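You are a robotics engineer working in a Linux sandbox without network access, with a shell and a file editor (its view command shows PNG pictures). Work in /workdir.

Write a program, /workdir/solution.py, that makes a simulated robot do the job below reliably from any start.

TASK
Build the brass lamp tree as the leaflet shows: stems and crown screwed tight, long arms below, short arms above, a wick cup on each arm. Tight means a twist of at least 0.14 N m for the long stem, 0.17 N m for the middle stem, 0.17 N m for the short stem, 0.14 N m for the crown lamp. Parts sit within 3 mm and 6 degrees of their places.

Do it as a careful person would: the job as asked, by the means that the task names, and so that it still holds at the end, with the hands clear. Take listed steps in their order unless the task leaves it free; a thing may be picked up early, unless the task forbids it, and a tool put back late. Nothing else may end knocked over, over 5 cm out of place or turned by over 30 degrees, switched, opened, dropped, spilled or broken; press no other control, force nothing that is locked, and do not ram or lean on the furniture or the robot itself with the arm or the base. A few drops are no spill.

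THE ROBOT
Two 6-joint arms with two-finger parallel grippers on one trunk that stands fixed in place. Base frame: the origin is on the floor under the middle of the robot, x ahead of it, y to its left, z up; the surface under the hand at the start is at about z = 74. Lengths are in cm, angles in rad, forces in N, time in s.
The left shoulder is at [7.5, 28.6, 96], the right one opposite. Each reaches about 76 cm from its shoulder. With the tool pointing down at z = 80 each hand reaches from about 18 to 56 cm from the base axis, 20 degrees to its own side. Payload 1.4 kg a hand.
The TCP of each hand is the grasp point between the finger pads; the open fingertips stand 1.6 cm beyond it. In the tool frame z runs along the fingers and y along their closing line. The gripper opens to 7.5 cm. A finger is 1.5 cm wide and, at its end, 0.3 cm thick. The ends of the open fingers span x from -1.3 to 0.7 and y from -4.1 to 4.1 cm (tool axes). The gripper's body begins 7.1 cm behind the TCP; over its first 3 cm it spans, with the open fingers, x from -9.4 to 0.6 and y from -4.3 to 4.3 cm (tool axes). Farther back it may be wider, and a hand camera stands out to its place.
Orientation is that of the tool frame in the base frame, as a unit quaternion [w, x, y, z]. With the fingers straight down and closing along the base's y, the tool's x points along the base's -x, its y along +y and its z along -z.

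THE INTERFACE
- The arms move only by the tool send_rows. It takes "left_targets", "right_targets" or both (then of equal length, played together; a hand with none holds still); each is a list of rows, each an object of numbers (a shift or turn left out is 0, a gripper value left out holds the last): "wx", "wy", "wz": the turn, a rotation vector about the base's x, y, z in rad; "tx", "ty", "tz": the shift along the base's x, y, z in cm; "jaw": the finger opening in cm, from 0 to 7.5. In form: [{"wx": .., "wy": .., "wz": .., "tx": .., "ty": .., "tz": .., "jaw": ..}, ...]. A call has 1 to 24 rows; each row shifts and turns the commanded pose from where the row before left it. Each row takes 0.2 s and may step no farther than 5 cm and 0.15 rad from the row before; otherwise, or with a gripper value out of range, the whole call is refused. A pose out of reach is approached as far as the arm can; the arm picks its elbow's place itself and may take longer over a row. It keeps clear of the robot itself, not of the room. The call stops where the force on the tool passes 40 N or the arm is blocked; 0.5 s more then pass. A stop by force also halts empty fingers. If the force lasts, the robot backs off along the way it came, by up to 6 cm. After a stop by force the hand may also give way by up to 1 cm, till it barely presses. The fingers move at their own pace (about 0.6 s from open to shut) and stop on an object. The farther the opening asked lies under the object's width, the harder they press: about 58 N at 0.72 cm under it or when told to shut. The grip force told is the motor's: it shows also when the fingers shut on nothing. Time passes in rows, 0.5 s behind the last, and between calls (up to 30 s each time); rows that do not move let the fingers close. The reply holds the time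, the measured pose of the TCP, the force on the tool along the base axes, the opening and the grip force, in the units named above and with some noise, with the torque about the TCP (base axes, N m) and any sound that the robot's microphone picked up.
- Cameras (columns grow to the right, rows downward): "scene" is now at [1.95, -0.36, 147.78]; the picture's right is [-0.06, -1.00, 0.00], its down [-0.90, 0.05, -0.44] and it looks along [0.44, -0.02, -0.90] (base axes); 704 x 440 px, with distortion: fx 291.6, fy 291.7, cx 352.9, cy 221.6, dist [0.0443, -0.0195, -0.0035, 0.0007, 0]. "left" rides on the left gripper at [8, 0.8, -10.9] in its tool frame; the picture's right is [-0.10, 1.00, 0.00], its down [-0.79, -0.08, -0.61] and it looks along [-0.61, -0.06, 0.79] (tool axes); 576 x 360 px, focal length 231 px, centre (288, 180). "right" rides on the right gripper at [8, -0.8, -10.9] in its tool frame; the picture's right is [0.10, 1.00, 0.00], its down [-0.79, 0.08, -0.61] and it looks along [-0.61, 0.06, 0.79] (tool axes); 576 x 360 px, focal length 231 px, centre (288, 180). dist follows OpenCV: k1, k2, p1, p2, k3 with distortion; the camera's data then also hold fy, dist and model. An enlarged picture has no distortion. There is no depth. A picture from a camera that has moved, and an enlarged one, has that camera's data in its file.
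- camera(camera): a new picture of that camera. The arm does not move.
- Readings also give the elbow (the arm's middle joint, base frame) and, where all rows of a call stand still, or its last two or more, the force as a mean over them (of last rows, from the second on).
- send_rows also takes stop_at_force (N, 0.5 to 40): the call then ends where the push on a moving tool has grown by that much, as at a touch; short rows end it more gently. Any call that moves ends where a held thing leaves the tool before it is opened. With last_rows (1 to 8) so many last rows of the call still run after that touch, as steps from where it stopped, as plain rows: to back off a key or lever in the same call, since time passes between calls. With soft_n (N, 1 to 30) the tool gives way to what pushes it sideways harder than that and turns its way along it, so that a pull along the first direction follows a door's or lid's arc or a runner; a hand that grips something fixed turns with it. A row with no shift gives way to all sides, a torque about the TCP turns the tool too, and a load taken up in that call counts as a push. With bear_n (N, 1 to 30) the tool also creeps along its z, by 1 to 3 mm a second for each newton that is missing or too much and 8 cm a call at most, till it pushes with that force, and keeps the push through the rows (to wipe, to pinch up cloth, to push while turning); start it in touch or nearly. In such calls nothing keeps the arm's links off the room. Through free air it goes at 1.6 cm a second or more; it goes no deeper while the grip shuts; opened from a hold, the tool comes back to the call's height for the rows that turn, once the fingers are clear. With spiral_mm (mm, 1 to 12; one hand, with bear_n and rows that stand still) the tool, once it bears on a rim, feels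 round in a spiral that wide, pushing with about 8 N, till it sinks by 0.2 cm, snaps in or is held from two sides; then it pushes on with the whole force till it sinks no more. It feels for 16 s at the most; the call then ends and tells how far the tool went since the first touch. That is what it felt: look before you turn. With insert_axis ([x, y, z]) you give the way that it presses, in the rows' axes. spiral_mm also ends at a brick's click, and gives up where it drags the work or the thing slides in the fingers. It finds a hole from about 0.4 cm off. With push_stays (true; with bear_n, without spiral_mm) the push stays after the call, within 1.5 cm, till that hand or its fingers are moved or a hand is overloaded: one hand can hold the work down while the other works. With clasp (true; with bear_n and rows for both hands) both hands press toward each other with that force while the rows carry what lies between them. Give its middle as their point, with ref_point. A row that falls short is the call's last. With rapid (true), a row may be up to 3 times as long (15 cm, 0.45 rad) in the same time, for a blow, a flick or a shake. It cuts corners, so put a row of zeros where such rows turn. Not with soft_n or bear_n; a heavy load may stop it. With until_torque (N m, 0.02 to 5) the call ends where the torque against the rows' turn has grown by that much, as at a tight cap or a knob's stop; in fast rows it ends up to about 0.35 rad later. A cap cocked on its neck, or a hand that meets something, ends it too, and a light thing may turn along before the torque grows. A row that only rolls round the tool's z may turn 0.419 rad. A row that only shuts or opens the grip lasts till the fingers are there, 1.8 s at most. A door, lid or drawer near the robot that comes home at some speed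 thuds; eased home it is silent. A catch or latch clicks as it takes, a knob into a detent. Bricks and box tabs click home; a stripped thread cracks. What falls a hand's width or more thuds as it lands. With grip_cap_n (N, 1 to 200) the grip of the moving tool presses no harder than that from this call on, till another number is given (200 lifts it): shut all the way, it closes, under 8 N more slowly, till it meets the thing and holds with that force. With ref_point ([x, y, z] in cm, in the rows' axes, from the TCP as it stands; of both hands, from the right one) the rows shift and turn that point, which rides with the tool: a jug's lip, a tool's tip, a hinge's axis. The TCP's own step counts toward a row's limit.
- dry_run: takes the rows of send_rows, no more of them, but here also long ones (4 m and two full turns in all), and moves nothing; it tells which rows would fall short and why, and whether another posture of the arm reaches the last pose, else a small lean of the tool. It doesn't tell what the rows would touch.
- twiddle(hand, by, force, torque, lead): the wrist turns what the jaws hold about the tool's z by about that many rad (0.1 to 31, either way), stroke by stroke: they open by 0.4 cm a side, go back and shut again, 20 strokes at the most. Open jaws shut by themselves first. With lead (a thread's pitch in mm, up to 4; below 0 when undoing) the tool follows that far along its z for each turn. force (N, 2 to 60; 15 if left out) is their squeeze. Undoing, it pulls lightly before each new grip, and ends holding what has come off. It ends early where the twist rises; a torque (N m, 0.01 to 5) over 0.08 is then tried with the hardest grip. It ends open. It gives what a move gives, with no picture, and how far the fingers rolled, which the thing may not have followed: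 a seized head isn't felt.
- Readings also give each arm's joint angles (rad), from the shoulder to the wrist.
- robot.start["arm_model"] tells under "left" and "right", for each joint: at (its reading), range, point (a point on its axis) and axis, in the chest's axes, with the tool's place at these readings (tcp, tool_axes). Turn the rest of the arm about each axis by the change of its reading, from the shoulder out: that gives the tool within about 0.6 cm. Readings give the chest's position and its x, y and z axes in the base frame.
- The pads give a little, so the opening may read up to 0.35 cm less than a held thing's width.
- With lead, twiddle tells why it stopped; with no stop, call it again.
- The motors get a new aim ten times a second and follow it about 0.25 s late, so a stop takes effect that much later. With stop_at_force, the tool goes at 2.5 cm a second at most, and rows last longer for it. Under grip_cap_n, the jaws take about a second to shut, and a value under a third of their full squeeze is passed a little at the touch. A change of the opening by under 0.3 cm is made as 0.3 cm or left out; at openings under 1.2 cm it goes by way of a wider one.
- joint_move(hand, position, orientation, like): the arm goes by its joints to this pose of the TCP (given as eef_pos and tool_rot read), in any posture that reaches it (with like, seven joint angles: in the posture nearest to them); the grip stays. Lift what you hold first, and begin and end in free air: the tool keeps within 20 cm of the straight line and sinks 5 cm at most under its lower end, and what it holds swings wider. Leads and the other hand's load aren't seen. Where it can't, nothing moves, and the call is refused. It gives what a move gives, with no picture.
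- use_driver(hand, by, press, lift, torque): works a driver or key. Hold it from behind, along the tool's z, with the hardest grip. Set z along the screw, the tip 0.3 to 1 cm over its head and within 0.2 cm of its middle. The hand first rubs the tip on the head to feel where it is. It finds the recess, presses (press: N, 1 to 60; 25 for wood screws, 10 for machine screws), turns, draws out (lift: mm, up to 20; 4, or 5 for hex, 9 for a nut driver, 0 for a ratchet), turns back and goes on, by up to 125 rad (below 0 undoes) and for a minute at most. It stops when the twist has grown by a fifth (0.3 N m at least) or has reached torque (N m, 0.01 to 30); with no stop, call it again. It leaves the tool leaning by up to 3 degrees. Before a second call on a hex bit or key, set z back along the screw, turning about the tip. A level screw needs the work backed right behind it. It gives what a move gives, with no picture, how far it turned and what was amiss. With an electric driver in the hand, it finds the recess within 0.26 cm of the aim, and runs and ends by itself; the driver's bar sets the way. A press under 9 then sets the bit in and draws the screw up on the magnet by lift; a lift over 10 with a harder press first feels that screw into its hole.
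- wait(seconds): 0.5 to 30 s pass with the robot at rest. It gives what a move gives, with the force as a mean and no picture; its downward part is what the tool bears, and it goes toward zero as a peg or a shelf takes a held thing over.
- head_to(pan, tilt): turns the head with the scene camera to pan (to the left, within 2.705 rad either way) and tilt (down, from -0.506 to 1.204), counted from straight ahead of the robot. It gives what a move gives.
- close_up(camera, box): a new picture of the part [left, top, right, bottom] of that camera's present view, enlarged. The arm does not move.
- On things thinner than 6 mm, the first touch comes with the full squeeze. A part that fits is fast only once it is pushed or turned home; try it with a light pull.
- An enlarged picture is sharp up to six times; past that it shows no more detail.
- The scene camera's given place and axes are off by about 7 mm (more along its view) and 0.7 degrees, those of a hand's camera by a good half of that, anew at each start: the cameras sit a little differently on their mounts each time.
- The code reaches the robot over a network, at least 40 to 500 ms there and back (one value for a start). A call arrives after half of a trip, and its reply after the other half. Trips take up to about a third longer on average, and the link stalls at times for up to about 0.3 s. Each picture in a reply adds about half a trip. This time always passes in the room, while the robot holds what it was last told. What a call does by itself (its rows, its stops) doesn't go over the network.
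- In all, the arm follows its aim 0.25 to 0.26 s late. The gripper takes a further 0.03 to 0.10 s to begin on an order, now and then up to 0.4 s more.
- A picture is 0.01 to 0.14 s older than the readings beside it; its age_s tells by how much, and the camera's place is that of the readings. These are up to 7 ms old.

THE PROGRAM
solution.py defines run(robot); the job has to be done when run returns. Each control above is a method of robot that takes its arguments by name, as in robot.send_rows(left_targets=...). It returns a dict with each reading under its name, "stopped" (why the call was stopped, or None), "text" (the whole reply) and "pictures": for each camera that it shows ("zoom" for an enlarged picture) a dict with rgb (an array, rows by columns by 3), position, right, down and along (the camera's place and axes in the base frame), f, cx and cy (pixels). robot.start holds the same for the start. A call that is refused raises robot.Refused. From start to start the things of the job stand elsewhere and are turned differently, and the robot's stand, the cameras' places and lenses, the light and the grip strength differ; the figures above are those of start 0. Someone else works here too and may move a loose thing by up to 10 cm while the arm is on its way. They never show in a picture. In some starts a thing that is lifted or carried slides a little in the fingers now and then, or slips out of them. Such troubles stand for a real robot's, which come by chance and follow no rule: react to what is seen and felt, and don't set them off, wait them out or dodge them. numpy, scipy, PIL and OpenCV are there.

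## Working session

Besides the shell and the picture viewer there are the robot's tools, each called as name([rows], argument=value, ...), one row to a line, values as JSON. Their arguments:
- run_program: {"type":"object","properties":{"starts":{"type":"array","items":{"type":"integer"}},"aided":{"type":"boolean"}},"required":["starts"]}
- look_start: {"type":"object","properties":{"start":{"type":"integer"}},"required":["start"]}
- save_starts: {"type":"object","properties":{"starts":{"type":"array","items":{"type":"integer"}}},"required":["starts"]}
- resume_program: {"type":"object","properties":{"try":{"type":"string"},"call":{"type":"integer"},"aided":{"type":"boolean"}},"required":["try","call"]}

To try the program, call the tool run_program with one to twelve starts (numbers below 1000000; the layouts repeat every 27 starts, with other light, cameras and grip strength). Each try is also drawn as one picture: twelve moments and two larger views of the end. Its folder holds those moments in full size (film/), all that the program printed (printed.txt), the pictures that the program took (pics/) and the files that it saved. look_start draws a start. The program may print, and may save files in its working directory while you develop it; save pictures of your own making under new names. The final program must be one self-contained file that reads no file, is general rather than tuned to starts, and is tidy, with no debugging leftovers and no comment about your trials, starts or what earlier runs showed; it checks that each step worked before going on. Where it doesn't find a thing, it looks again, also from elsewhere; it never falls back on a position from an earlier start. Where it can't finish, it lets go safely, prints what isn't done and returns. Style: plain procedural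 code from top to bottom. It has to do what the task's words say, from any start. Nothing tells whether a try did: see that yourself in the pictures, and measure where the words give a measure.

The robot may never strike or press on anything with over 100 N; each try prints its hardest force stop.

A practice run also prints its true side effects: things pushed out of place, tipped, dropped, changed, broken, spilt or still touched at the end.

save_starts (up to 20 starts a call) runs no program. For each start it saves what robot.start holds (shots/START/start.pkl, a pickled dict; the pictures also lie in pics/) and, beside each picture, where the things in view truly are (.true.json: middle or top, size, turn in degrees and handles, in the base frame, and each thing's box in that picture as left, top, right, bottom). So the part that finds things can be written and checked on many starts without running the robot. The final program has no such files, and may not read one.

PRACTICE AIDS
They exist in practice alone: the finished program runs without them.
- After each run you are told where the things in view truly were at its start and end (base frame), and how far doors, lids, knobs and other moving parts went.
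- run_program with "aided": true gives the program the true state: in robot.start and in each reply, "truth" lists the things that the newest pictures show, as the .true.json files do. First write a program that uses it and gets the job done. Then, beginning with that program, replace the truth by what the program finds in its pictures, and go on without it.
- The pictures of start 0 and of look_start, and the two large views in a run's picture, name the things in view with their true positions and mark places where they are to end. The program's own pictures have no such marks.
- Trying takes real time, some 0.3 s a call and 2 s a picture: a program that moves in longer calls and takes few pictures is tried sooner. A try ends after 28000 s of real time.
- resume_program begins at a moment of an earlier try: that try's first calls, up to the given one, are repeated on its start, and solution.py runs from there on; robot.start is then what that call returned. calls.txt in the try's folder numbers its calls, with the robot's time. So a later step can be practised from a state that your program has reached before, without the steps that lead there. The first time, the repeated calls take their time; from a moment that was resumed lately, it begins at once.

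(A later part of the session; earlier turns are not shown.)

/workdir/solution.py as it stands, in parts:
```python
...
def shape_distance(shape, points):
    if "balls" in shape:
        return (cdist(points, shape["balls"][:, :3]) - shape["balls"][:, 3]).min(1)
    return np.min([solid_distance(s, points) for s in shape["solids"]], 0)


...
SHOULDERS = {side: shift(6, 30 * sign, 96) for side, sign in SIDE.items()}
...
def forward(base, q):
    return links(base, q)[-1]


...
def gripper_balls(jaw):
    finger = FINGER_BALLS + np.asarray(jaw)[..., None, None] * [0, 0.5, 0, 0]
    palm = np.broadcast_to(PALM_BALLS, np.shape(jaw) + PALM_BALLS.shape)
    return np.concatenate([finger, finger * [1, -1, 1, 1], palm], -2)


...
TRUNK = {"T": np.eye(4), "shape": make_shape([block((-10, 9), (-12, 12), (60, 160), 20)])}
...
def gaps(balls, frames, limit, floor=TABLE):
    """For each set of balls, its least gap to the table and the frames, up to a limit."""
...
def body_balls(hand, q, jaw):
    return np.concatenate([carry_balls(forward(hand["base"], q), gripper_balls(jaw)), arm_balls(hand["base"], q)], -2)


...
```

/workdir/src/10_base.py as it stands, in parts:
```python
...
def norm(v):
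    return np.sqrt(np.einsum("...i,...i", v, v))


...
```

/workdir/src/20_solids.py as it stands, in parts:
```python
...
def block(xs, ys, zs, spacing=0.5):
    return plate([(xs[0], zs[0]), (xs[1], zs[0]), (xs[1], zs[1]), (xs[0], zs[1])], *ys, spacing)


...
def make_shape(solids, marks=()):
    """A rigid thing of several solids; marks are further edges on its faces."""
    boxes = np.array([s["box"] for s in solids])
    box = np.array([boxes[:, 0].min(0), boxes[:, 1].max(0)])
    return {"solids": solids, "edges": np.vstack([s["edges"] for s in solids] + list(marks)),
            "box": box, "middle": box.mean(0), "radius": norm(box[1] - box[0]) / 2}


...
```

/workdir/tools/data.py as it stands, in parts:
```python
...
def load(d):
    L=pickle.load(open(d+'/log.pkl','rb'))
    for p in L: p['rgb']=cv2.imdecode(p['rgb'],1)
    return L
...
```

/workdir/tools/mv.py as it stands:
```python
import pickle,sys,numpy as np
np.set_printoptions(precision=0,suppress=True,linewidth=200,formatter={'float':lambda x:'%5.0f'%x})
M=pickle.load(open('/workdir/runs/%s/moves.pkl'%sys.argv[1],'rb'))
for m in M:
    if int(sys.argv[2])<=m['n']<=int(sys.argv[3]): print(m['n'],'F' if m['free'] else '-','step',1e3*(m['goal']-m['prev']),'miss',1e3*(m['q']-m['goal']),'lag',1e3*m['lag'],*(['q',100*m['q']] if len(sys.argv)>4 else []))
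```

run_program(starts=[4], aided=true)

```text
start 4: the program ran to its end; ended at 107 s after 1506 calls; force stops 0; side effects: none; picture: runs/024_start4/film.png
truly, at the start (base frame, cm): lamp foot middle [43.4, -5.0, 76.4], turned -179.0 degrees; four-slot hub middle [44.4, 22.2, 74.9], turned 80.0 degrees; long lamp arm middle [53.7, -21.6, 75.9], turned -20.0 degrees; wick cup middle [42.4, -15.6, 75.4], turned 66.0 degrees; long lamp arm middle [67.0, -27.4, 75.4], turned -110.0 degrees; wick cup middle [31.9, -32.7, 75.4], turned -21.0 degrees; long lamp arm middle [55.6, -41.3, 76.2], turned -118.0 degrees; wick cup middle [46.3, -29.1, 75.4], turned 100.0 degrees; long lamp arm middle [67.8, -43.4, 75.4], turned 112.0 degrees; wick cup middle [32.3, -51.7, 75.4], turned -94.0 degrees; three-slot hub middle [32.0, 2.1, 74.9], turned -164.0 degrees; short lamp arm middle [43.6, -52.1, 75.2], turned 89.0 degrees; wick cup middle [61.7, -0.8, 75.4], turned -129.0 degrees; short lamp arm middle [51.8, -54.6, 75.2], turned 102.0 degrees; wick cup middle [33.2, -5.1, 75.4], turned 159.0 degrees; short lamp arm middle [56.2, -51.7, 75.2], turned 100.0 degrees
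truly, at the end (base frame, cm): lamp foot middle [43.4, -5.0, 76.4], turned -179.0 degrees; four-slot hub middle [44.4, 22.2, 74.9], turned 80.0 degrees; long lamp arm middle [53.7, -21.6, 75.9], turned -20.0 degrees; wick cup middle [42.4, -15.6, 75.4], turned 66.0 degrees; long lamp arm middle [67.0, -27.4, 75.4], turned -110.0 degrees; wick cup middle [31.9, -32.7, 75.4], turned -21.0 degrees; long lamp arm middle [55.6, -41.3, 76.2], turned -118.0 degrees; wick cup middle [46.3, -29.1, 75.4], turned 100.0 degrees; long lamp arm middle [67.8, -43.4, 75.4], turned 112.0 degrees; wick cup middle [32.3, -51.7, 75.4], turned -94.0 degrees; three-slot hub middle [32.0, 2.1, 74.9], turned -164.0 degrees; short lamp arm middle [43.6, -52.1, 75.2], turned 89.0 degrees; wick cup middle [61.7, -0.8, 75.4], turned -129.0 degrees; short lamp arm middle [51.8, -54.6, 75.2], turned 102.0 degrees; wick cup middle [33.2, -5.1, 75.4], turned 159.0 degrees; short lamp arm middle [56.2, -51.7, 75.2], turned 100.0 degrees
```

```bash
cd /workdir; grep -v "^left\|^chest\|^head" runs/024*/log.txt; python - <<'E'
import pickle,re,collections
o=pickle.load(open('/workdir/runs/024_start4/dry.pkl','rb'));print(len(o))
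c=collections.Counter(re.sub(r'[-\d.]+','#',re.sub(r'short: row[s]? [\d, ]+','',t)).split(';')[0] for q,t in o)
for k,v in c.most_common(20): print(v,k)
print([t for q,t in o if 'short' in t][:3])
E
```

```text
[1504 100s] clock: 100.1
right_eef_pos: [22.8, -32.58, 101.21]
right_tool_rot: [0.004, 0.785, -0.466, 0.409]
right_contact_force: [1.9, 1.5, 2.8]
right_wrist_torque: [0.15, 0.04, -0.05]
right_gripper_width: 7.49
right_grip_force: 0.0
right_joint angles: [0.939, -0.806, 0.0, 2.517, 1.335, 2.409, -1.176]
right_elbow: [-4.11, -43.8, 114.31]
right hand out of reach, approached as far as the arm can: row 18 (row 18: the arm would meet the robot's body; short by 0.4 cm and 0.105 rad)
right joints allow a turn about the tool's z of: [1.92, 0.0]
[1505 101s] ["right joints allow a turn about the tool's z of: [1.92, 0.0]"] [ 0.937 -0.807  2.521  1.336 -0.838 -1.207] [ 211. -249.  254.   78. -216. -304.]
[1506 107s] ["right joints allow a turn about the tool's z of: [1.571, -2.618]"] [-0.113  0.052  1.7    0.782  0.18   0.393] [ 106.  175. -225.  203. -172. -376.]
[1506 107s] cpu 6
1500
1200 every row is in reach
286 right hand would fall (row #: the arm would meet the robot's body
13 right hand would fall (row #: the arm would meet the other arm
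1 right hand would fall (row #: the arm can't take that pose from this posture
["right hand would fall short: row 16, 17, 18, 19, 20 (row 16: the arm would meet the robot's body; short by 1.1 cm and 0.017 rad; no clear posture reaches the last pose from here)", "right hand would fall short: row 16, 17, 18, 19, 20 (row 16: the arm would meet the robot's body; short by 1.9 cm and 0.105 rad; no clear posture reaches the last pose from here)", "right hand would fall short: row 19, 20 (row 19: the arm would meet the robot's body; short by 2.4 cm and 0.105 rad; no clear posture reaches the last pose from here)"]
```

```bash
cd /workdir && cat > /tmp/self.py <<'E'
import pickle,re,sys
exec(open('/workdir/solution.py').read().split('import signal')[0])
o=pickle.load(open('/workdir/runs/024_start4/dry.pkl','rb'));B=SHOULDERS['right'];hand={'base':B}
good=[];bad=[];oth=[]
for qs,t in o:
    m=re.search(r'\(row (\d+): ([^;]*)',t)
    if not m: good+=list(qs[8:]);continue
    k=int(m[1])-1;good+=list(qs[8:k])
    if 'body' in m[2]: bad.append(qs[k])
    elif 'other' in m[2]: oth.append(qs[k])
    else: print(qs[k],t)
good=np.array(good);bad=np.array(bad)
G=body_balls(hand,good,7.5);D=body_balls(hand,bad,7.5)
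if __name__=='__main__':
  gt=gaps(D,[TRUNK],30,0);gg=gaps(G,[TRUNK],30,0)
  print('good',np.percentile(gg,[0,.1,1,5]));print('bad',np.percentile(gt,[0,10,30,50,70,90,100]))
  n=len(gripper_balls(7.5))
  for q,b,g in list(zip(bad,D,gt))[:70]:
    d=shape_distance(TRUNK['shape'],b[:,:3])-b[:,3];k=np.argmin(d)
    up=b[n:n+7];s=(cdist(b[:n,:3],up[:,:3])-b[:n,3:]-up[:,3]).min()
    print(q.round(2),'trunk %.1f'%g,k-n,b[k].round(0),'own %.1f'%s,forward(B,q)[:3,3].round(0))
E
python /tmp/self.py
```

```text
[-0.64027098 -0.87784716  1.50927763  0.8084209   0.97129094  0.49052928] right hand would fall short: row 17, 18, 19, 20 (row 17: the arm can't take that pose from this posture; short by 1.6 cm and 0.035 rad; another posture of the arm reaches the last pose)
good [-10.56977122  -7.74757333  -4.26770477   0.37669198]
bad [-12.01303213  -0.71177644   3.90425806   8.01931887  12.70873873
  14.9420881   16.48413071]
[1.13 0.32 2.2  0.19 0.07 0.93] trunk -2.8 -1 [ 8. -0. 92.  2.] own 19.8 [17.  5. 82.]
[-0.26  1.01  2.1   1.25 -0.93  0.75] trunk 13.7 0 [ 10. -31.  97.   5.] own 5.0 [ 14. -44.  82.]
[ 0.75  0.5   2.77 -1.2   0.98 -1.68] trunk 5.3 -93 [16. -5. 84.  1.] own 13.2 [24.  2. 85.]
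[-0.42  0.25  2.58  0.39 -0.55 -0.79] trunk 13.7 0 [  8. -31.  98.   5.] own 7.0 [ 17. -47.  80.]
[ 1.04  0.36  2.43  0.69 -0.5   0.87] trunk 1.0 -1 [  7. -15.  87.   2.] own 8.1 [ 18. -20.  78.]
[-0.84  0.61  2.57  0.74  1.09  0.23] trunk 15.1 0 [  8. -32.  98.   5.] own 0.4 [ 24. -27.  86.]
[ 0.69  0.8   1.92  1.08  0.18 -0.26] trunk 6.4 -132 [ 15. -15.  78.   0.] own 8.3 [ 19. -17.  78.]
[-1.27 -0.04  2.7   0.03  1.08 -0.15] trunk 13.5 6 [  6. -31. 122.   5.] own 6.6 [ 26. -45.  87.]
[ 0.71  0.3   2.4   0.48  0.66 -0.96] trunk 4.5 -132 [ 14. -10.  79.   0.] own 13.2 [ 18. -10.  79.]
[ 0.59  0.26  2.62  0.09  0.77 -1.48] trunk 4.9 -93 [ 16. -10.  86.   1.] own 12.0 [22. -9. 77.]
[ 1.16  0.18  2.44  1.18 -0.75 -1.72] trunk -0.4 11 [ 13. -14. 114.   4.] own 3.7 [ 25. -23.  90.]
[ 1.15  1.16  1.65  1.04 -1.35  0.61] trunk -0.8 4 [ 14. -13. 103.   5.] own 15.3 [ 32. -10.  77.]
[-1.38 -0.32  2.5   1.03 -0.34  1.28] trunk 6.5 6 [  5. -24. 121.   5.] own 3.7 [  7. -44.  88.]
[ 0.63  0.52  2.39  0.32 -0.97  0.49] trunk 7.2 6 [ 18. -21. 119.   5.] own 11.5 [ 31. -28.  78.]
[-0.73  1.04  1.93  1.22  0.25 -0.73] trunk 15.2 0 [  9. -32.  97.   5.] own 9.8 [ 16. -37.  77.]
[ 0.41  0.1   2.47  1.    0.81 -1.2 ] trunk 3.6 -135 [ 10. -16.  87.   0.] own 5.6 [ 14. -17.  86.]
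[ 0.98  0.16  2.61  0.75 -0.86 -1.61] trunk 2.5 12 [ 16. -16. 110.   4.] own 7.4 [ 27. -26.  88.]
[-0.1   0.79  2.16  1.11  0.46 -0.36] trunk 11.4 -132 [ 17. -21.  83.   0.] own 3.9 [ 17. -25.  81.]
[-0.49 -0.31  2.37  1.08  0.68 -0.06] trunk 10.0 6 [  1. -27. 121.   5.] own -0.2 [ 23. -28.  94.]
[ 1.08  0.21  2.28  1.43 -1.09  0.72] trunk 0.8 10 [ 14. -14. 118.   4.] own -0.9 [ 24. -25.  96.]
[-0.01  0.97  2.06  1.16 -0.43  0.61] trunk 12.8 0 [ 10. -30.  97.   5.] own 7.0 [ 16. -35.  79.]
[-0.74  0.99  1.86  1.23 -0.27 -0.19] trunk 15.2 0 [  9. -32.  97.   5.] own 7.2 [ 14. -44.  78.]
[ 0.78 -0.61  2.43  0.91 -0.07  0.18] trunk 4.8 -84 [ 14. -15. 100.   1.] own -0.3 [ 19. -18.  94.]
[-0.61  1.04  2.08  1.24  0.68 -0.39] trunk 14.8 0 [  9. -32.  97.   5.] own 3.9 [ 19. -28.  82.]
[ 1.3   1.66  0.5  -0.94  0.46 -0.98] trunk -2.9 4 [ 11. -11.  94.   5.] own 23.1 [22. 44. 91.]
[-0.14  1.04  2.46  0.01  0.96  0.55] trunk 9.1 -80 [ 17. -17.  69.   0.] own 9.6 [ 21. -17.  72.]
[ 0.9   1.08  1.27  1.25  0.87 -0.37] trunk 3.2 4 [ 17. -16. 104.   5.] own 12.9 [18.  4. 80.]
[-0.97 -0.24  2.46  0.89 -0.12  1.44] trunk 9.3 6 [  4. -27. 121.   5.] own 7.6 [ 19. -44.  87.]
[-0.54  0.94  2.13  0.91  0.59 -0.4 ] trunk 14.6 0 [  9. -32.  97.   5.] own 7.3 [ 20. -29.  76.]
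[ 1.14  1.63  1.86  1.19 -0.35 -0.74] trunk -0.3 3 [ 13. -15.  95.   5.] own 11.8 [ 15. -31.  72.]
[-1.41  1.13  1.94  1.3   1.11 -0.27] trunk 16.5 0 [  7. -34.  97.   5.] own 5.5 [ 23. -45.  82.]
[-0.23  1.09  2.74 -1.32 -1.34  1.85] trunk 13.6 0 [ 10. -31.  97.   5.] own 14.0 [ 27. -50.  74.]
[ 0.17  1.21  1.82  1.45  0.25 -0.29] trunk 10.9 -135 [ 15. -21.  81.   0.] own 5.3 [ 17. -25.  80.]
[ 1.06  0.85  2.05  1.31 -0.67  1.14] trunk -1.3 -1 [  8. -13.  87.   2.] own 9.5 [ 18. -22.  82.]
[-0.41  0.03  2.87  1.09  1.13  0.72] trunk 3.5 -80 [ 12. -15.  95.   0.] own -1.2 [ 15. -16.  95.]
[ 0.51 -0.6   2.45  1.01 -0.36 -0.06] trunk 9.2 15 [ 17. -24. 117.   4.] own -1.2 [ 22. -28.  94.]
[ 0.92  1.01  1.97  1.06 -0.32 -0.37] trunk 2.8 4 [ 16. -16. 106.   5.] own 8.6 [ 20. -23.  76.]
[-1.65  1.09  2.66 -0.24  1.16  1.32] trunk 16.5 0 [  6. -34.  97.   5.] own 8.5 [ 22. -43.  76.]
[ 0.96  0.12  2.56 -0.33  0.42 -0.47] trunk 2.7 12 [ 16. -16. 111.   4.] own 15.7 [22.  2. 84.]
[-0.96 -0.22  2.56  1.19  0.29  1.33] trunk 9.8 6 [  4. -27. 121.   5.] own 0.9 [ 18. -32.  89.]
[ 0.28  1.    2.1   1.13 -0.12  0.07] trunk 11.2 1 [ 13. -28.  99.   5.] own 4.3 [ 14. -29.  79.]
[ 1.04  1.25  2.16  0.71 -1.19 -0.21] trunk 1.2 4 [ 16. -14. 102.   5.] own 8.1 [ 26. -26.  76.]
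[ 0.06  0.96  1.95  1.28 -0.26  0.04] trunk 12.5 0 [ 10. -30.  97.   5.] own 5.2 [ 19. -33.  81.]
[ 0.04 -0.65  2.93  0.6  -0.44  1.88] trunk 11.7 -2 [ 21. -20.  91.   2.] own 1.0 [ 22. -33.  82.]
[-0.38 -0.13  2.51  0.98  0.29 -0.44] trunk 12.2 6 [  5. -30. 122.   5.] own -1.5 [ 17. -31.  86.]
[ 1.38  1.64  0.48 -0.06 -0.89 -0.76] trunk -4.4 4 [ 10. -10.  95.   5.] own 23.0 [33. 31. 77.]
[ 0.79  0.66  2.36  1.3  -0.88 -0.54] trunk 4.9 5 [ 17. -19. 113.   5.] own 4.7 [ 24. -33.  91.]
[ 0.69  0.84  2.16  1.22 -0.59  0.18] trunk 6.4 4 [ 18. -20. 108.   5.] own 2.6 [ 19. -30.  84.]
[-1.07 -0.14  2.58  1.28  1.16 -1.69] trunk 11.3 6 [  5. -29. 122.   5.] own 3.0 [ 22. -32.  92.]
[-0.09 -0.48  2.54  1.17  0.37 -1.13] trunk 10.8 -93 [ 17. -21.  97.   1.] own 0.3 [ 16. -29.  89.]
[-0.43  1.24  2.12  1.28  0.78  0.47] trunk 11.8 -83 [ 16. -22.  83.   0.] own 6.3 [ 20. -22.  82.]
[0.31 0.14 2.39 0.92 0.19 0.45] trunk 7.6 -1 [ 15. -20.  99.   2.] own 3.2 [ 17. -21.  84.]
[ 0.86  0.49  2.23  0.74  0.31 -0.89] trunk 3.9 -93 [14. -6. 84.  1.] own 12.1 [ 18. -14.  77.]
[ 1.16  0.83  2.3  -1.06 -0.79 -0.39] trunk -1.0 5 [ 13. -13. 111.   5.] own 20.7 [35.  3. 77.]
[-0.25 -0.14  2.37  1.35  0.21  0.41] trunk 12.3 -1 [ 14. -26. 107.   2.] own 0.4 [ 15. -27.  93.]
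[ 1.07  0.04  2.69  0.05 -1.27  1.45] trunk 1.0 15 [ 15. -14. 103.   4.] own 10.4 [ 30. -16.  87.]
[ 1.26  0.74  1.54 -0.1   1.12 -0.97] trunk -2.4 6 [ 12. -11. 115.   5.] own 24.1 [10. 27. 92.]
[-0.13  1.03  2.28  0.55 -1.02 -0.82] trunk 13.2 0 [ 10. -30.  97.   5.] own 10.0 [ 19. -48.  76.]
[-0.34  0.    2.51  1.18  0.39  0.42] trunk 11.3 -132 [ 17. -21.  89.   0.] own 0.6 [ 14. -24.  89.]
[-1.07  0.54  2.2   0.81  0.98 -0.77] trunk 15.4 0 [  7. -33.  98.   5.] own 9.8 [ 26. -42.  82.]
[ 0.68  1.3   2.4   0.65 -0.11 -1.27] trunk 6.5 3 [ 18. -20. 100.   5.] own 12.7 [  8. -37.  72.]
[-0.57  0.92  2.15  1.03  0.18  0.08] trunk 14.7 0 [  9. -32.  97.   5.] own 4.5 [ 15. -32.  78.]
[ 1.01  0.83  2.36  0.73 -1.03 -0.75] trunk 1.5 5 [ 16. -15. 111.   5.] own 7.6 [ 27. -26.  82.]
[-0.53 -0.1   2.4   1.13  0.11 -0.02] trunk 12.5 6 [  6. -30. 122.   5.] own -1.5 [ 16. -34.  89.]
[-0.03 -0.48  2.86  0.58  0.49 -1.24] trunk 10.0 -93 [ 17. -20.  90.   1.] own 2.8 [ 20. -26.  82.]
[ 1.07  0.81  2.31  0.59 -1.05 -1.08] trunk 0.5 5 [ 15. -14. 111.   5.] own 11.6 [ 30. -21.  81.]
[0.92 0.21 2.12 0.93 0.17 0.01] trunk 3.5 10 [ 17. -16. 120.   4.] own 6.2 [ 17. -10.  86.]
[0.42 0.23 2.48 0.7  0.18 0.09] trunk 7.8 -132 [ 15. -18.  80.   0.] own 0.8 [ 17. -22.  80.]
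[ 0.65  0.31  2.37  0.65 -0.56  1.02] trunk 4.4 -1 [ 16. -14.  87.   2.] own 11.6 [ 25. -23.  79.]
[-0.8   0.48  2.27  1.06  0.25  1.07] trunk 14.8 0 [  8. -32.  98.   5.] own 8.1 [ 21. -34.  83.]
```

```bash
cd /workdir && cat > /tmp/self2.py <<'E'
__name__='x';exec(open('/tmp/self.py').read())
n=len(gripper_balls(7.5));P=G[:,:n].reshape(-1,4)
ys=np.arange(-66,20,6);print('z\\y',ys)
for z in range(112,66,-4):
    print(z,[int((lambda p:(p[:,0]-p[:,3]).min(initial=99))(P[(abs(P[:,1]-y)<3)&(abs(P[:,2]-z)<2)])) for y in ys])
def own(b): return (norm(b[:,:n,None,:3]-b[:,None,n:n+7,:3])-b[:,:n,None,3]-4.8).min((1,2))
od,og=own(D),own(G[::3])
for x in (11,12,13,14):
  for top in (88,92):
    BEAM={"T": np.eye(4), "shape": make_shape([block((-10, x), (-40, 40), (60, top), 20),block((-10,9),(-12,12),(60,160),20)])}
    gd,gg=gaps(D,[BEAM],30,0),gaps(G[::3],[BEAM],30,0)
    print(x,top,'false ok',[int(((gd>1)&(od>o)).sum()) for o in (0,1,2,3,4)],'false bad',[round(1-((gg>1)&(og>o)).mean(),3) for o in (0,2,4)])
    if x==13 and top==92:
        for q,b,g,o in zip(bad,D,gd,od):
            if g>1 and o>2: print(q.round(2),round(g,1),round(o,1),forward(B,q)[:3,3].round(0))
E
python /tmp/self2.py
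```

```text
[-0.64027098 -0.87784716  1.50927763  0.8084209   0.97129094  0.49052928] right hand would fall short: row 17, 18, 19, 20 (row 17: the arm can't take that pose from this posture; short by 1.6 cm and 0.035 rad; another posture of the arm reaches the last pose)
z\y [-66 -60 -54 -48 -42 -36 -30 -24 -18 -12  -6   0   6  12  18]
112 [1, 1, 0, -3, 0, 1, 8, -4, 0, -2, 0, 0, -1, 3, 4]
108 [1, 3, 0, -1, -1, 0, 7, 2, 1, -1, -2, 1, 0, 3, 0]
104 [0, 0, 0, -6, -2, 1, 0, 0, 1, -1, -1, 0, 2, 1, 1]
100 [0, 0, -1, -4, -6, 4, 9, 3, -1, -4, -3, 3, 4, 6, 1]
96 [-3, -5, 0, -1, -5, 8, 11, 1, 0, -1, -1, 4, 5, 2, 9]
92 [0, -3, -2, -2, 0, -1, 11, 3, 1, 0, -1, 4, 9, 7, 11]
88 [-1, -4, -2, 3, 4, 7, 11, 7, 5, 5, -1, 5, 6, 3, 14]
84 [-1, -2, -3, 3, 10, 16, 15, 16, 16, 16, 15, 16, 17, 17, 17]
80 [-3, 0, 3, 0, 4, 15, 15, 16, 15, 16, 16, 17, 17, 18, 19]
76 [-3, -1, 0, -2, 2, 7, 6, 3, 6, 14, 17, 18, 18, 20, 22]
72 [6, 5, 0, 3, 8, 6, 6, 5, 6, 12, 18, 24, 23, 40, 28]
68 [99, 11, 12, 6, 12, 3, 5, 3, 7, 13, 41, 41, 99, 99, 99]
11 88 false ok [175, 163, 158, 151, 143] false bad [np.float64(0.066), np.float64(0.071), np.float64(0.08)]
11 92 false ok [0, 0, 0, 0, 0] false bad [np.float64(1.0), np.float64(1.0), np.float64(1.0)]
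12 88 false ok [160, 151, 147, 140, 132] false bad [np.float64(0.067), np.float64(0.071), np.float64(0.08)]
12 92 false ok [0, 0, 0, 0, 0] false bad [np.float64(1.0), np.float64(1.0), np.float64(1.0)]
13 88 false ok [131, 125, 121, 115, 107] false bad [np.float64(0.068), np.float64(0.073), np.float64(0.081)]
13 92 false ok [0, 0, 0, 0, 0] false bad [np.float64(1.0), np.float64(1.0), np.float64(1.0)]
14 88 false ok [69, 65, 63, 59, 54] false bad [np.float64(0.071), np.float64(0.075), np.float64(0.083)]
14 92 false ok [0, 0, 0, 0, 0] false bad [np.float64(1.0), np.float64(1.0), np.float64(1.0)]
```

```bash
cd /workdir && cat > /tmp/self2.py <<'E'
__name__='x';exec(open('/tmp/self.py').read())
n=len(gripper_balls(7.5))
def own(b): return (norm(b[:,:n,None,:3]-b[:,None,n:n+7,:3])-b[:,:n,None,3]-4.8).min((1,2))
od,og=own(D),own(G[::3])
for x in (15,15.5,16):
  for top in (87,88,89):
    BEAM={"T": np.eye(4), "shape": make_shape([block((-10, x), (-40, 40), (60, top), 20),block((-10,5),(-8,8),(60,160),20)])}
    gd,gg=gaps(D,[BEAM],30,0),gaps(G[::3],[BEAM],30,0)
    print(x,top,'false ok',[int(((gd>.5)&(od>o)).sum()) for o in (0,1,2,3,4)],'false bad',[round(1-((gg>.5)&(og>o)).mean(),3) for o in (0,2,4)])
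    if x==16 and top==87:
        for q,b,g,o in zip(bad,D,gd,od):
            if g>.5 and o>2: print(q.round(2),round(g,1),round(o,1),forward(B,q)[:3,3].round(0))
E
python /tmp/self2.py
```

```text
[-0.64027098 -0.87784716  1.50927763  0.8084209   0.97129094  0.49052928] right hand would fall short: row 17, 18, 19, 20 (row 17: the arm can't take that pose from this posture; short by 1.6 cm and 0.035 rad; another posture of the arm reaches the last pose)
15 87 false ok [61, 51, 49, 47, 44] false bad [np.float64(0.022), np.float64(0.026), np.float64(0.038)]
15 88 false ok [51, 47, 45, 43, 41] false bad [np.float64(0.025), np.float64(0.029), np.float64(0.039)]
15 89 false ok [49, 45, 43, 41, 39] false bad [np.float64(0.028), np.float64(0.032), np.float64(0.041)]
15.5 87 false ok [40, 31, 30, 29, 29] false bad [np.float64(0.024), np.float64(0.029), np.float64(0.039)]
15.5 88 false ok [33, 29, 28, 27, 27] false bad [np.float64(0.027), np.float64(0.031), np.float64(0.041)]
15.5 89 false ok [32, 29, 28, 27, 26] false bad [np.float64(0.03), np.float64(0.034), np.float64(0.043)]
16 87 false ok [23, 14, 13, 12, 12] false bad [np.float64(0.026), np.float64(0.031), np.float64(0.041)]
[-0.97 -0.24  2.46  0.89 -0.12  1.44] 0.8 7.6 [ 19. -44.  87.]
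[-1.41  1.13  1.94  1.3   1.11 -0.27] 3.2 5.5 [ 23. -45.  82.]
[ 1.26  0.74  1.54 -0.1   1.12 -0.97] 2.1 24.1 [10. 27. 92.]
[-1.07  0.54  2.2   0.81  0.98 -0.77] 2.1 9.8 [ 26. -42.  82.]
[-0.65  0.77  2.16  0.8  -0.16  0.45] 0.7 8.6 [ 17. -39.  74.]
[-0.89  0.27  2.44  0.53  0.87 -0.95] 1.6 11.5 [ 27. -39.  81.]
[-1.23  0.15  2.34  0.89 -0.1   0.76] 3.0 6.8 [ 13. -45.  83.]
[-1.07  0.26  2.5   0.4   0.54 -0.62] 0.9 8.9 [ 21. -44.  78.]
[-0.83  0.69  2.19  0.57  0.94 -0.77] 1.6 14.6 [ 30. -39.  76.]
[-0.62  0.37  2.53 -0.25 -1.05 -0.18] 1.1 11.5 [ 19. -58.  83.]
[-1.18  0.31  2.3   0.86  0.44 -1.54] 2.6 12.0 [ 16. -47.  80.]
[-0.95  0.23  2.18  1.21 -0.25  0.35] 0.7 2.9 [ 12. -43.  88.]
[-1.31 -0.02  2.79 -0.57  1.29  0.12] 0.7 9.5 [ 27. -48.  91.]
16 88 false ok [17, 13, 12, 11, 11] false bad [np.float64(0.03), np.float64(0.034), np.float64(0.044)]
16 89 false ok [14, 11, 10, 9, 9] false bad [np.float64(0.033), np.float64(0.037), np.float64(0.046)]
```

```bash
cd /workdir && python tools/mv.py 022_start10 92 118; python tools/mv.py 022_start4 120 145; python tools/lagfit.py 019 022_start10
```

```text
92 - step [    0   120     0     0     0     0] miss [    2     1   -13   -14   -17   -16] lag [   -4     6     4    37    40    20]
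96 F step [   -5    25     0    11    19    12] miss [   -1    -5     2    -1   -10     2] lag [   -9    17    -9    47    51    14]
97 F step [    0     8     0   -27    13     0] miss [    1    -3    -1    -5     4     2] lag [   -2    19    -7    18    46     0]
98 F step [    0     0     0     6    -8     3] miss [    1    -2     0     4     4    -3] lag [   -1    -4    -7    44     5    18]
99 F step [    0     3     0    -6    -4     4] miss [    1     3    -0     5    -4     1] lag [   -2    16    -7    11    10    19]
100 F step [   -3     0     0    -3     8    -5] miss [   -0    -2     1     1     0    -5] lag [   -8    -5    -8    11    47    -3]
104 F step [    0     0     0    -5    -2     9] miss [    2    -1    -0    -4    -0     3] lag [   -2    -7    -7    15     9    18]
105 F step [    0     0     0     2    -3     0] miss [    1     0    -0    -2     1     1] lag [   -1    -7    -7    46     8     5]
106 F step [   -2     0     0     4     0    -3] miss [   -0    -0     1    -3     0     2] lag [   -8    -7    -8    52    27    -8]
110 F step [    0     3     0     7     0    -4] miss [    2    -1    -1     3     1    -1] lag [   -2    17    -6    52    26    -9]
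111 F step [    0     0     0    -4    -4     3] miss [    2    -2     0     2    -2     6] lag [   -2    -5    -8    16    10    11]
112 F step [   -4     5     0     0     7   -10] miss [    2     4    -0     0    -0     3] lag [  -10    13    -7    34    47   -15]
113 F step [    0    -7     0     0    -3     0] miss [    1     4    -1     2     3     0] lag [   -2   -36    -6    31     7    -2]
114 F step [   -3     0     0     0     2    -5] miss [    1     1     2    -2     2    -0] lag [  -11   -12    -9    36    43   -14]
115 F step [    0    -4     0     0    -4     4] miss [    1     3    -2     2    -1    -2] lag [   -3   -38    -6    32     5    13]
116 F step [    0     0     0    -4     0     2] miss [    1     1     1   -12     2     6] lag [   -3   -16    -8    28    22     6]
117 - step [    0    30     0     0     0     0] miss [   -0   -10    -0     2    -0    -0] lag [   -2    20    -7    39    24    -4]
118 - step [   -1    21   -16     7    -1   -15] miss [   -2    -9     6    -0    -2     3] lag [   -9    27   -21    28   -17   -19]
121 - step [ -616   247   244   145    68    70] miss [   -4    -5    -2   -11   -16     8] lag [   -1     7     3    39    60     9]
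125 F step [    0    39    -4     0    20   -18] miss [    1    -8     3     0   -14     4] lag [   -0    14   -16    18    61   -16]
126 F step [    0     9     0   -38    12     5] miss [    1    -4    -0   -12    -5     9] lag [   -1    16    -9    13    64     7]
127 F step [    0     0     0    13     2    -5] miss [    2    -1    -1     4    -0    -1] lag [   -1    -2    -8    34    63   -16]
128 F step [   -5     9     0    -4     7    -6] miss [   -0    -6    -2    -6    -1    -1] lag [   -5    22    -7    15    64   -15]
129 F step [    0     7     0     8     0     0] miss [    0     3     4     4    -1     6] lag [    0    17   -13    35    43    -8]
130 F step [    0    -6     0    -9     2     0] miss [    1     4    -3    -6     2    -6] lag [   -0   -24    -6    17    62     3]
131 F step [    0     0     0     7    -2     2] miss [   -0     0    -0    17    -3     5] lag [    1    -4    -9    22    22     5]
132 F step [    0     0     0   -16     3    -6] miss [   -1     2    -4    -2     1   -11] lag [    1    -6    -5     4    62    -6]
136 F step [    0     3     0     8     0    10] miss [    0     6     0     3    -3    -5] lag [    0    10    -9    25    44    14]
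137 F step [    0    -7     0    -4     2     6] miss [    2     6    -5     6     2    -9] lag [   -1   -31    -4    -5    60    22]
138 F step [    0    -3     0     0    -5     6] miss [   -1     1     1   -21     3     9] lag [    2   -31   -10    29    17    14]
139 F step [    0     0     0    19     0   -10] miss [   -1     2    -0   -17    -1     7] lag [    1   -12    -9    39    40   -13]
140 F step [    0     0     0    17     3    -9] miss [   -0     2    -1    -1    -1    -7] lag [    1   -13    -8    36    60    -4]
144 - step [    0    48     0     0     0     0] miss [   -1    -6    -6    -7     4     2] lag [    1    15    -3    26    34     3]
145 - step [    0     6    -4    -6    -4    -3] miss [    1    -6     2     3     5     3] lag [   -0    21   -19   -24   -17    -9]
0 87 bias,fric,bias/lev,fric/lev,bias/load,fric/load [0.04 7.39 0.   0.   0.   0.  ] mad 2.9 by run [-2.  2. -0. -0. -0.  0. -0.] [ 3.  2. -1.  0. -0. -0. -1.]
1 151 bias,fric,bias/lev,fric/lev,bias/load,fric/load [ 2.22  2.97 -0.17  0.58 -0.14  0.02] mad 2.9 by run [-1. -0.  3. -1. -1.  0.  1.] [ 0. -0. -1. -1. -0.  0.  1.]
2 115 bias,fric,bias/lev,fric/lev,bias/load,fric/load [-4.91  1.06  0.03  0.74 -0.14  0.02] mad 5.3 by run [ 4.  0. -5.  2.  1.  1. -2.] [ 2. -0. -2.  2. -1. -1.  1.]
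3 222 bias,fric,bias/lev,fric/lev,bias/load,fric/load [ 1.52 15.45 -0.32  0.28 -1.01 -0.04] mad 5.0 by run [-4. -1.  1. -2. -1. -1.  3.] [ 4.  1.  1.  2. -1.  6. -3.]
4 138 bias,fric,bias/lev,fric/lev,bias/load,fric/load [-1.01 12.37 -0.58  1.07 -1.15  0.19] mad 2.5 by run [-0.  1.  2.  4. -1.  1. -1.] [ 0.  1. -1. -4. -0.  0. -1.]
5 111 bias,fric,bias/lev,fric/lev,bias/load,fric/load [   1.18   14.95  -96.65 -142.47   -1.73   -6.77] mad 4.0 by run [-2.  2.  1. -4.  3.  1. -7.] [ 2. -0.  1. -4. -2.  2. -3.]
```

```bash
cd /workdir && ls pics | head -50; ls runs/00[1-5]*/ | head -40
```

```text
m.png
m2.png
runs/003_start6/:
calls.txt
film.png
leaf.png
leaf1.png
leaf2.png
leaf3.png
leaf4.png
p1.png
p2.png
p3.png
p4.png
p5.png
printed.txt
solution.py

runs/004_start6/:
calls.txt
film.png
printed.txt
solution.py

runs/005_start2/:
calls.txt
film.png
log.pkl
printed.txt
solution.py

runs/005_start6/:
calls.txt
film.png
log.pkl
printed.txt
solution.py
```

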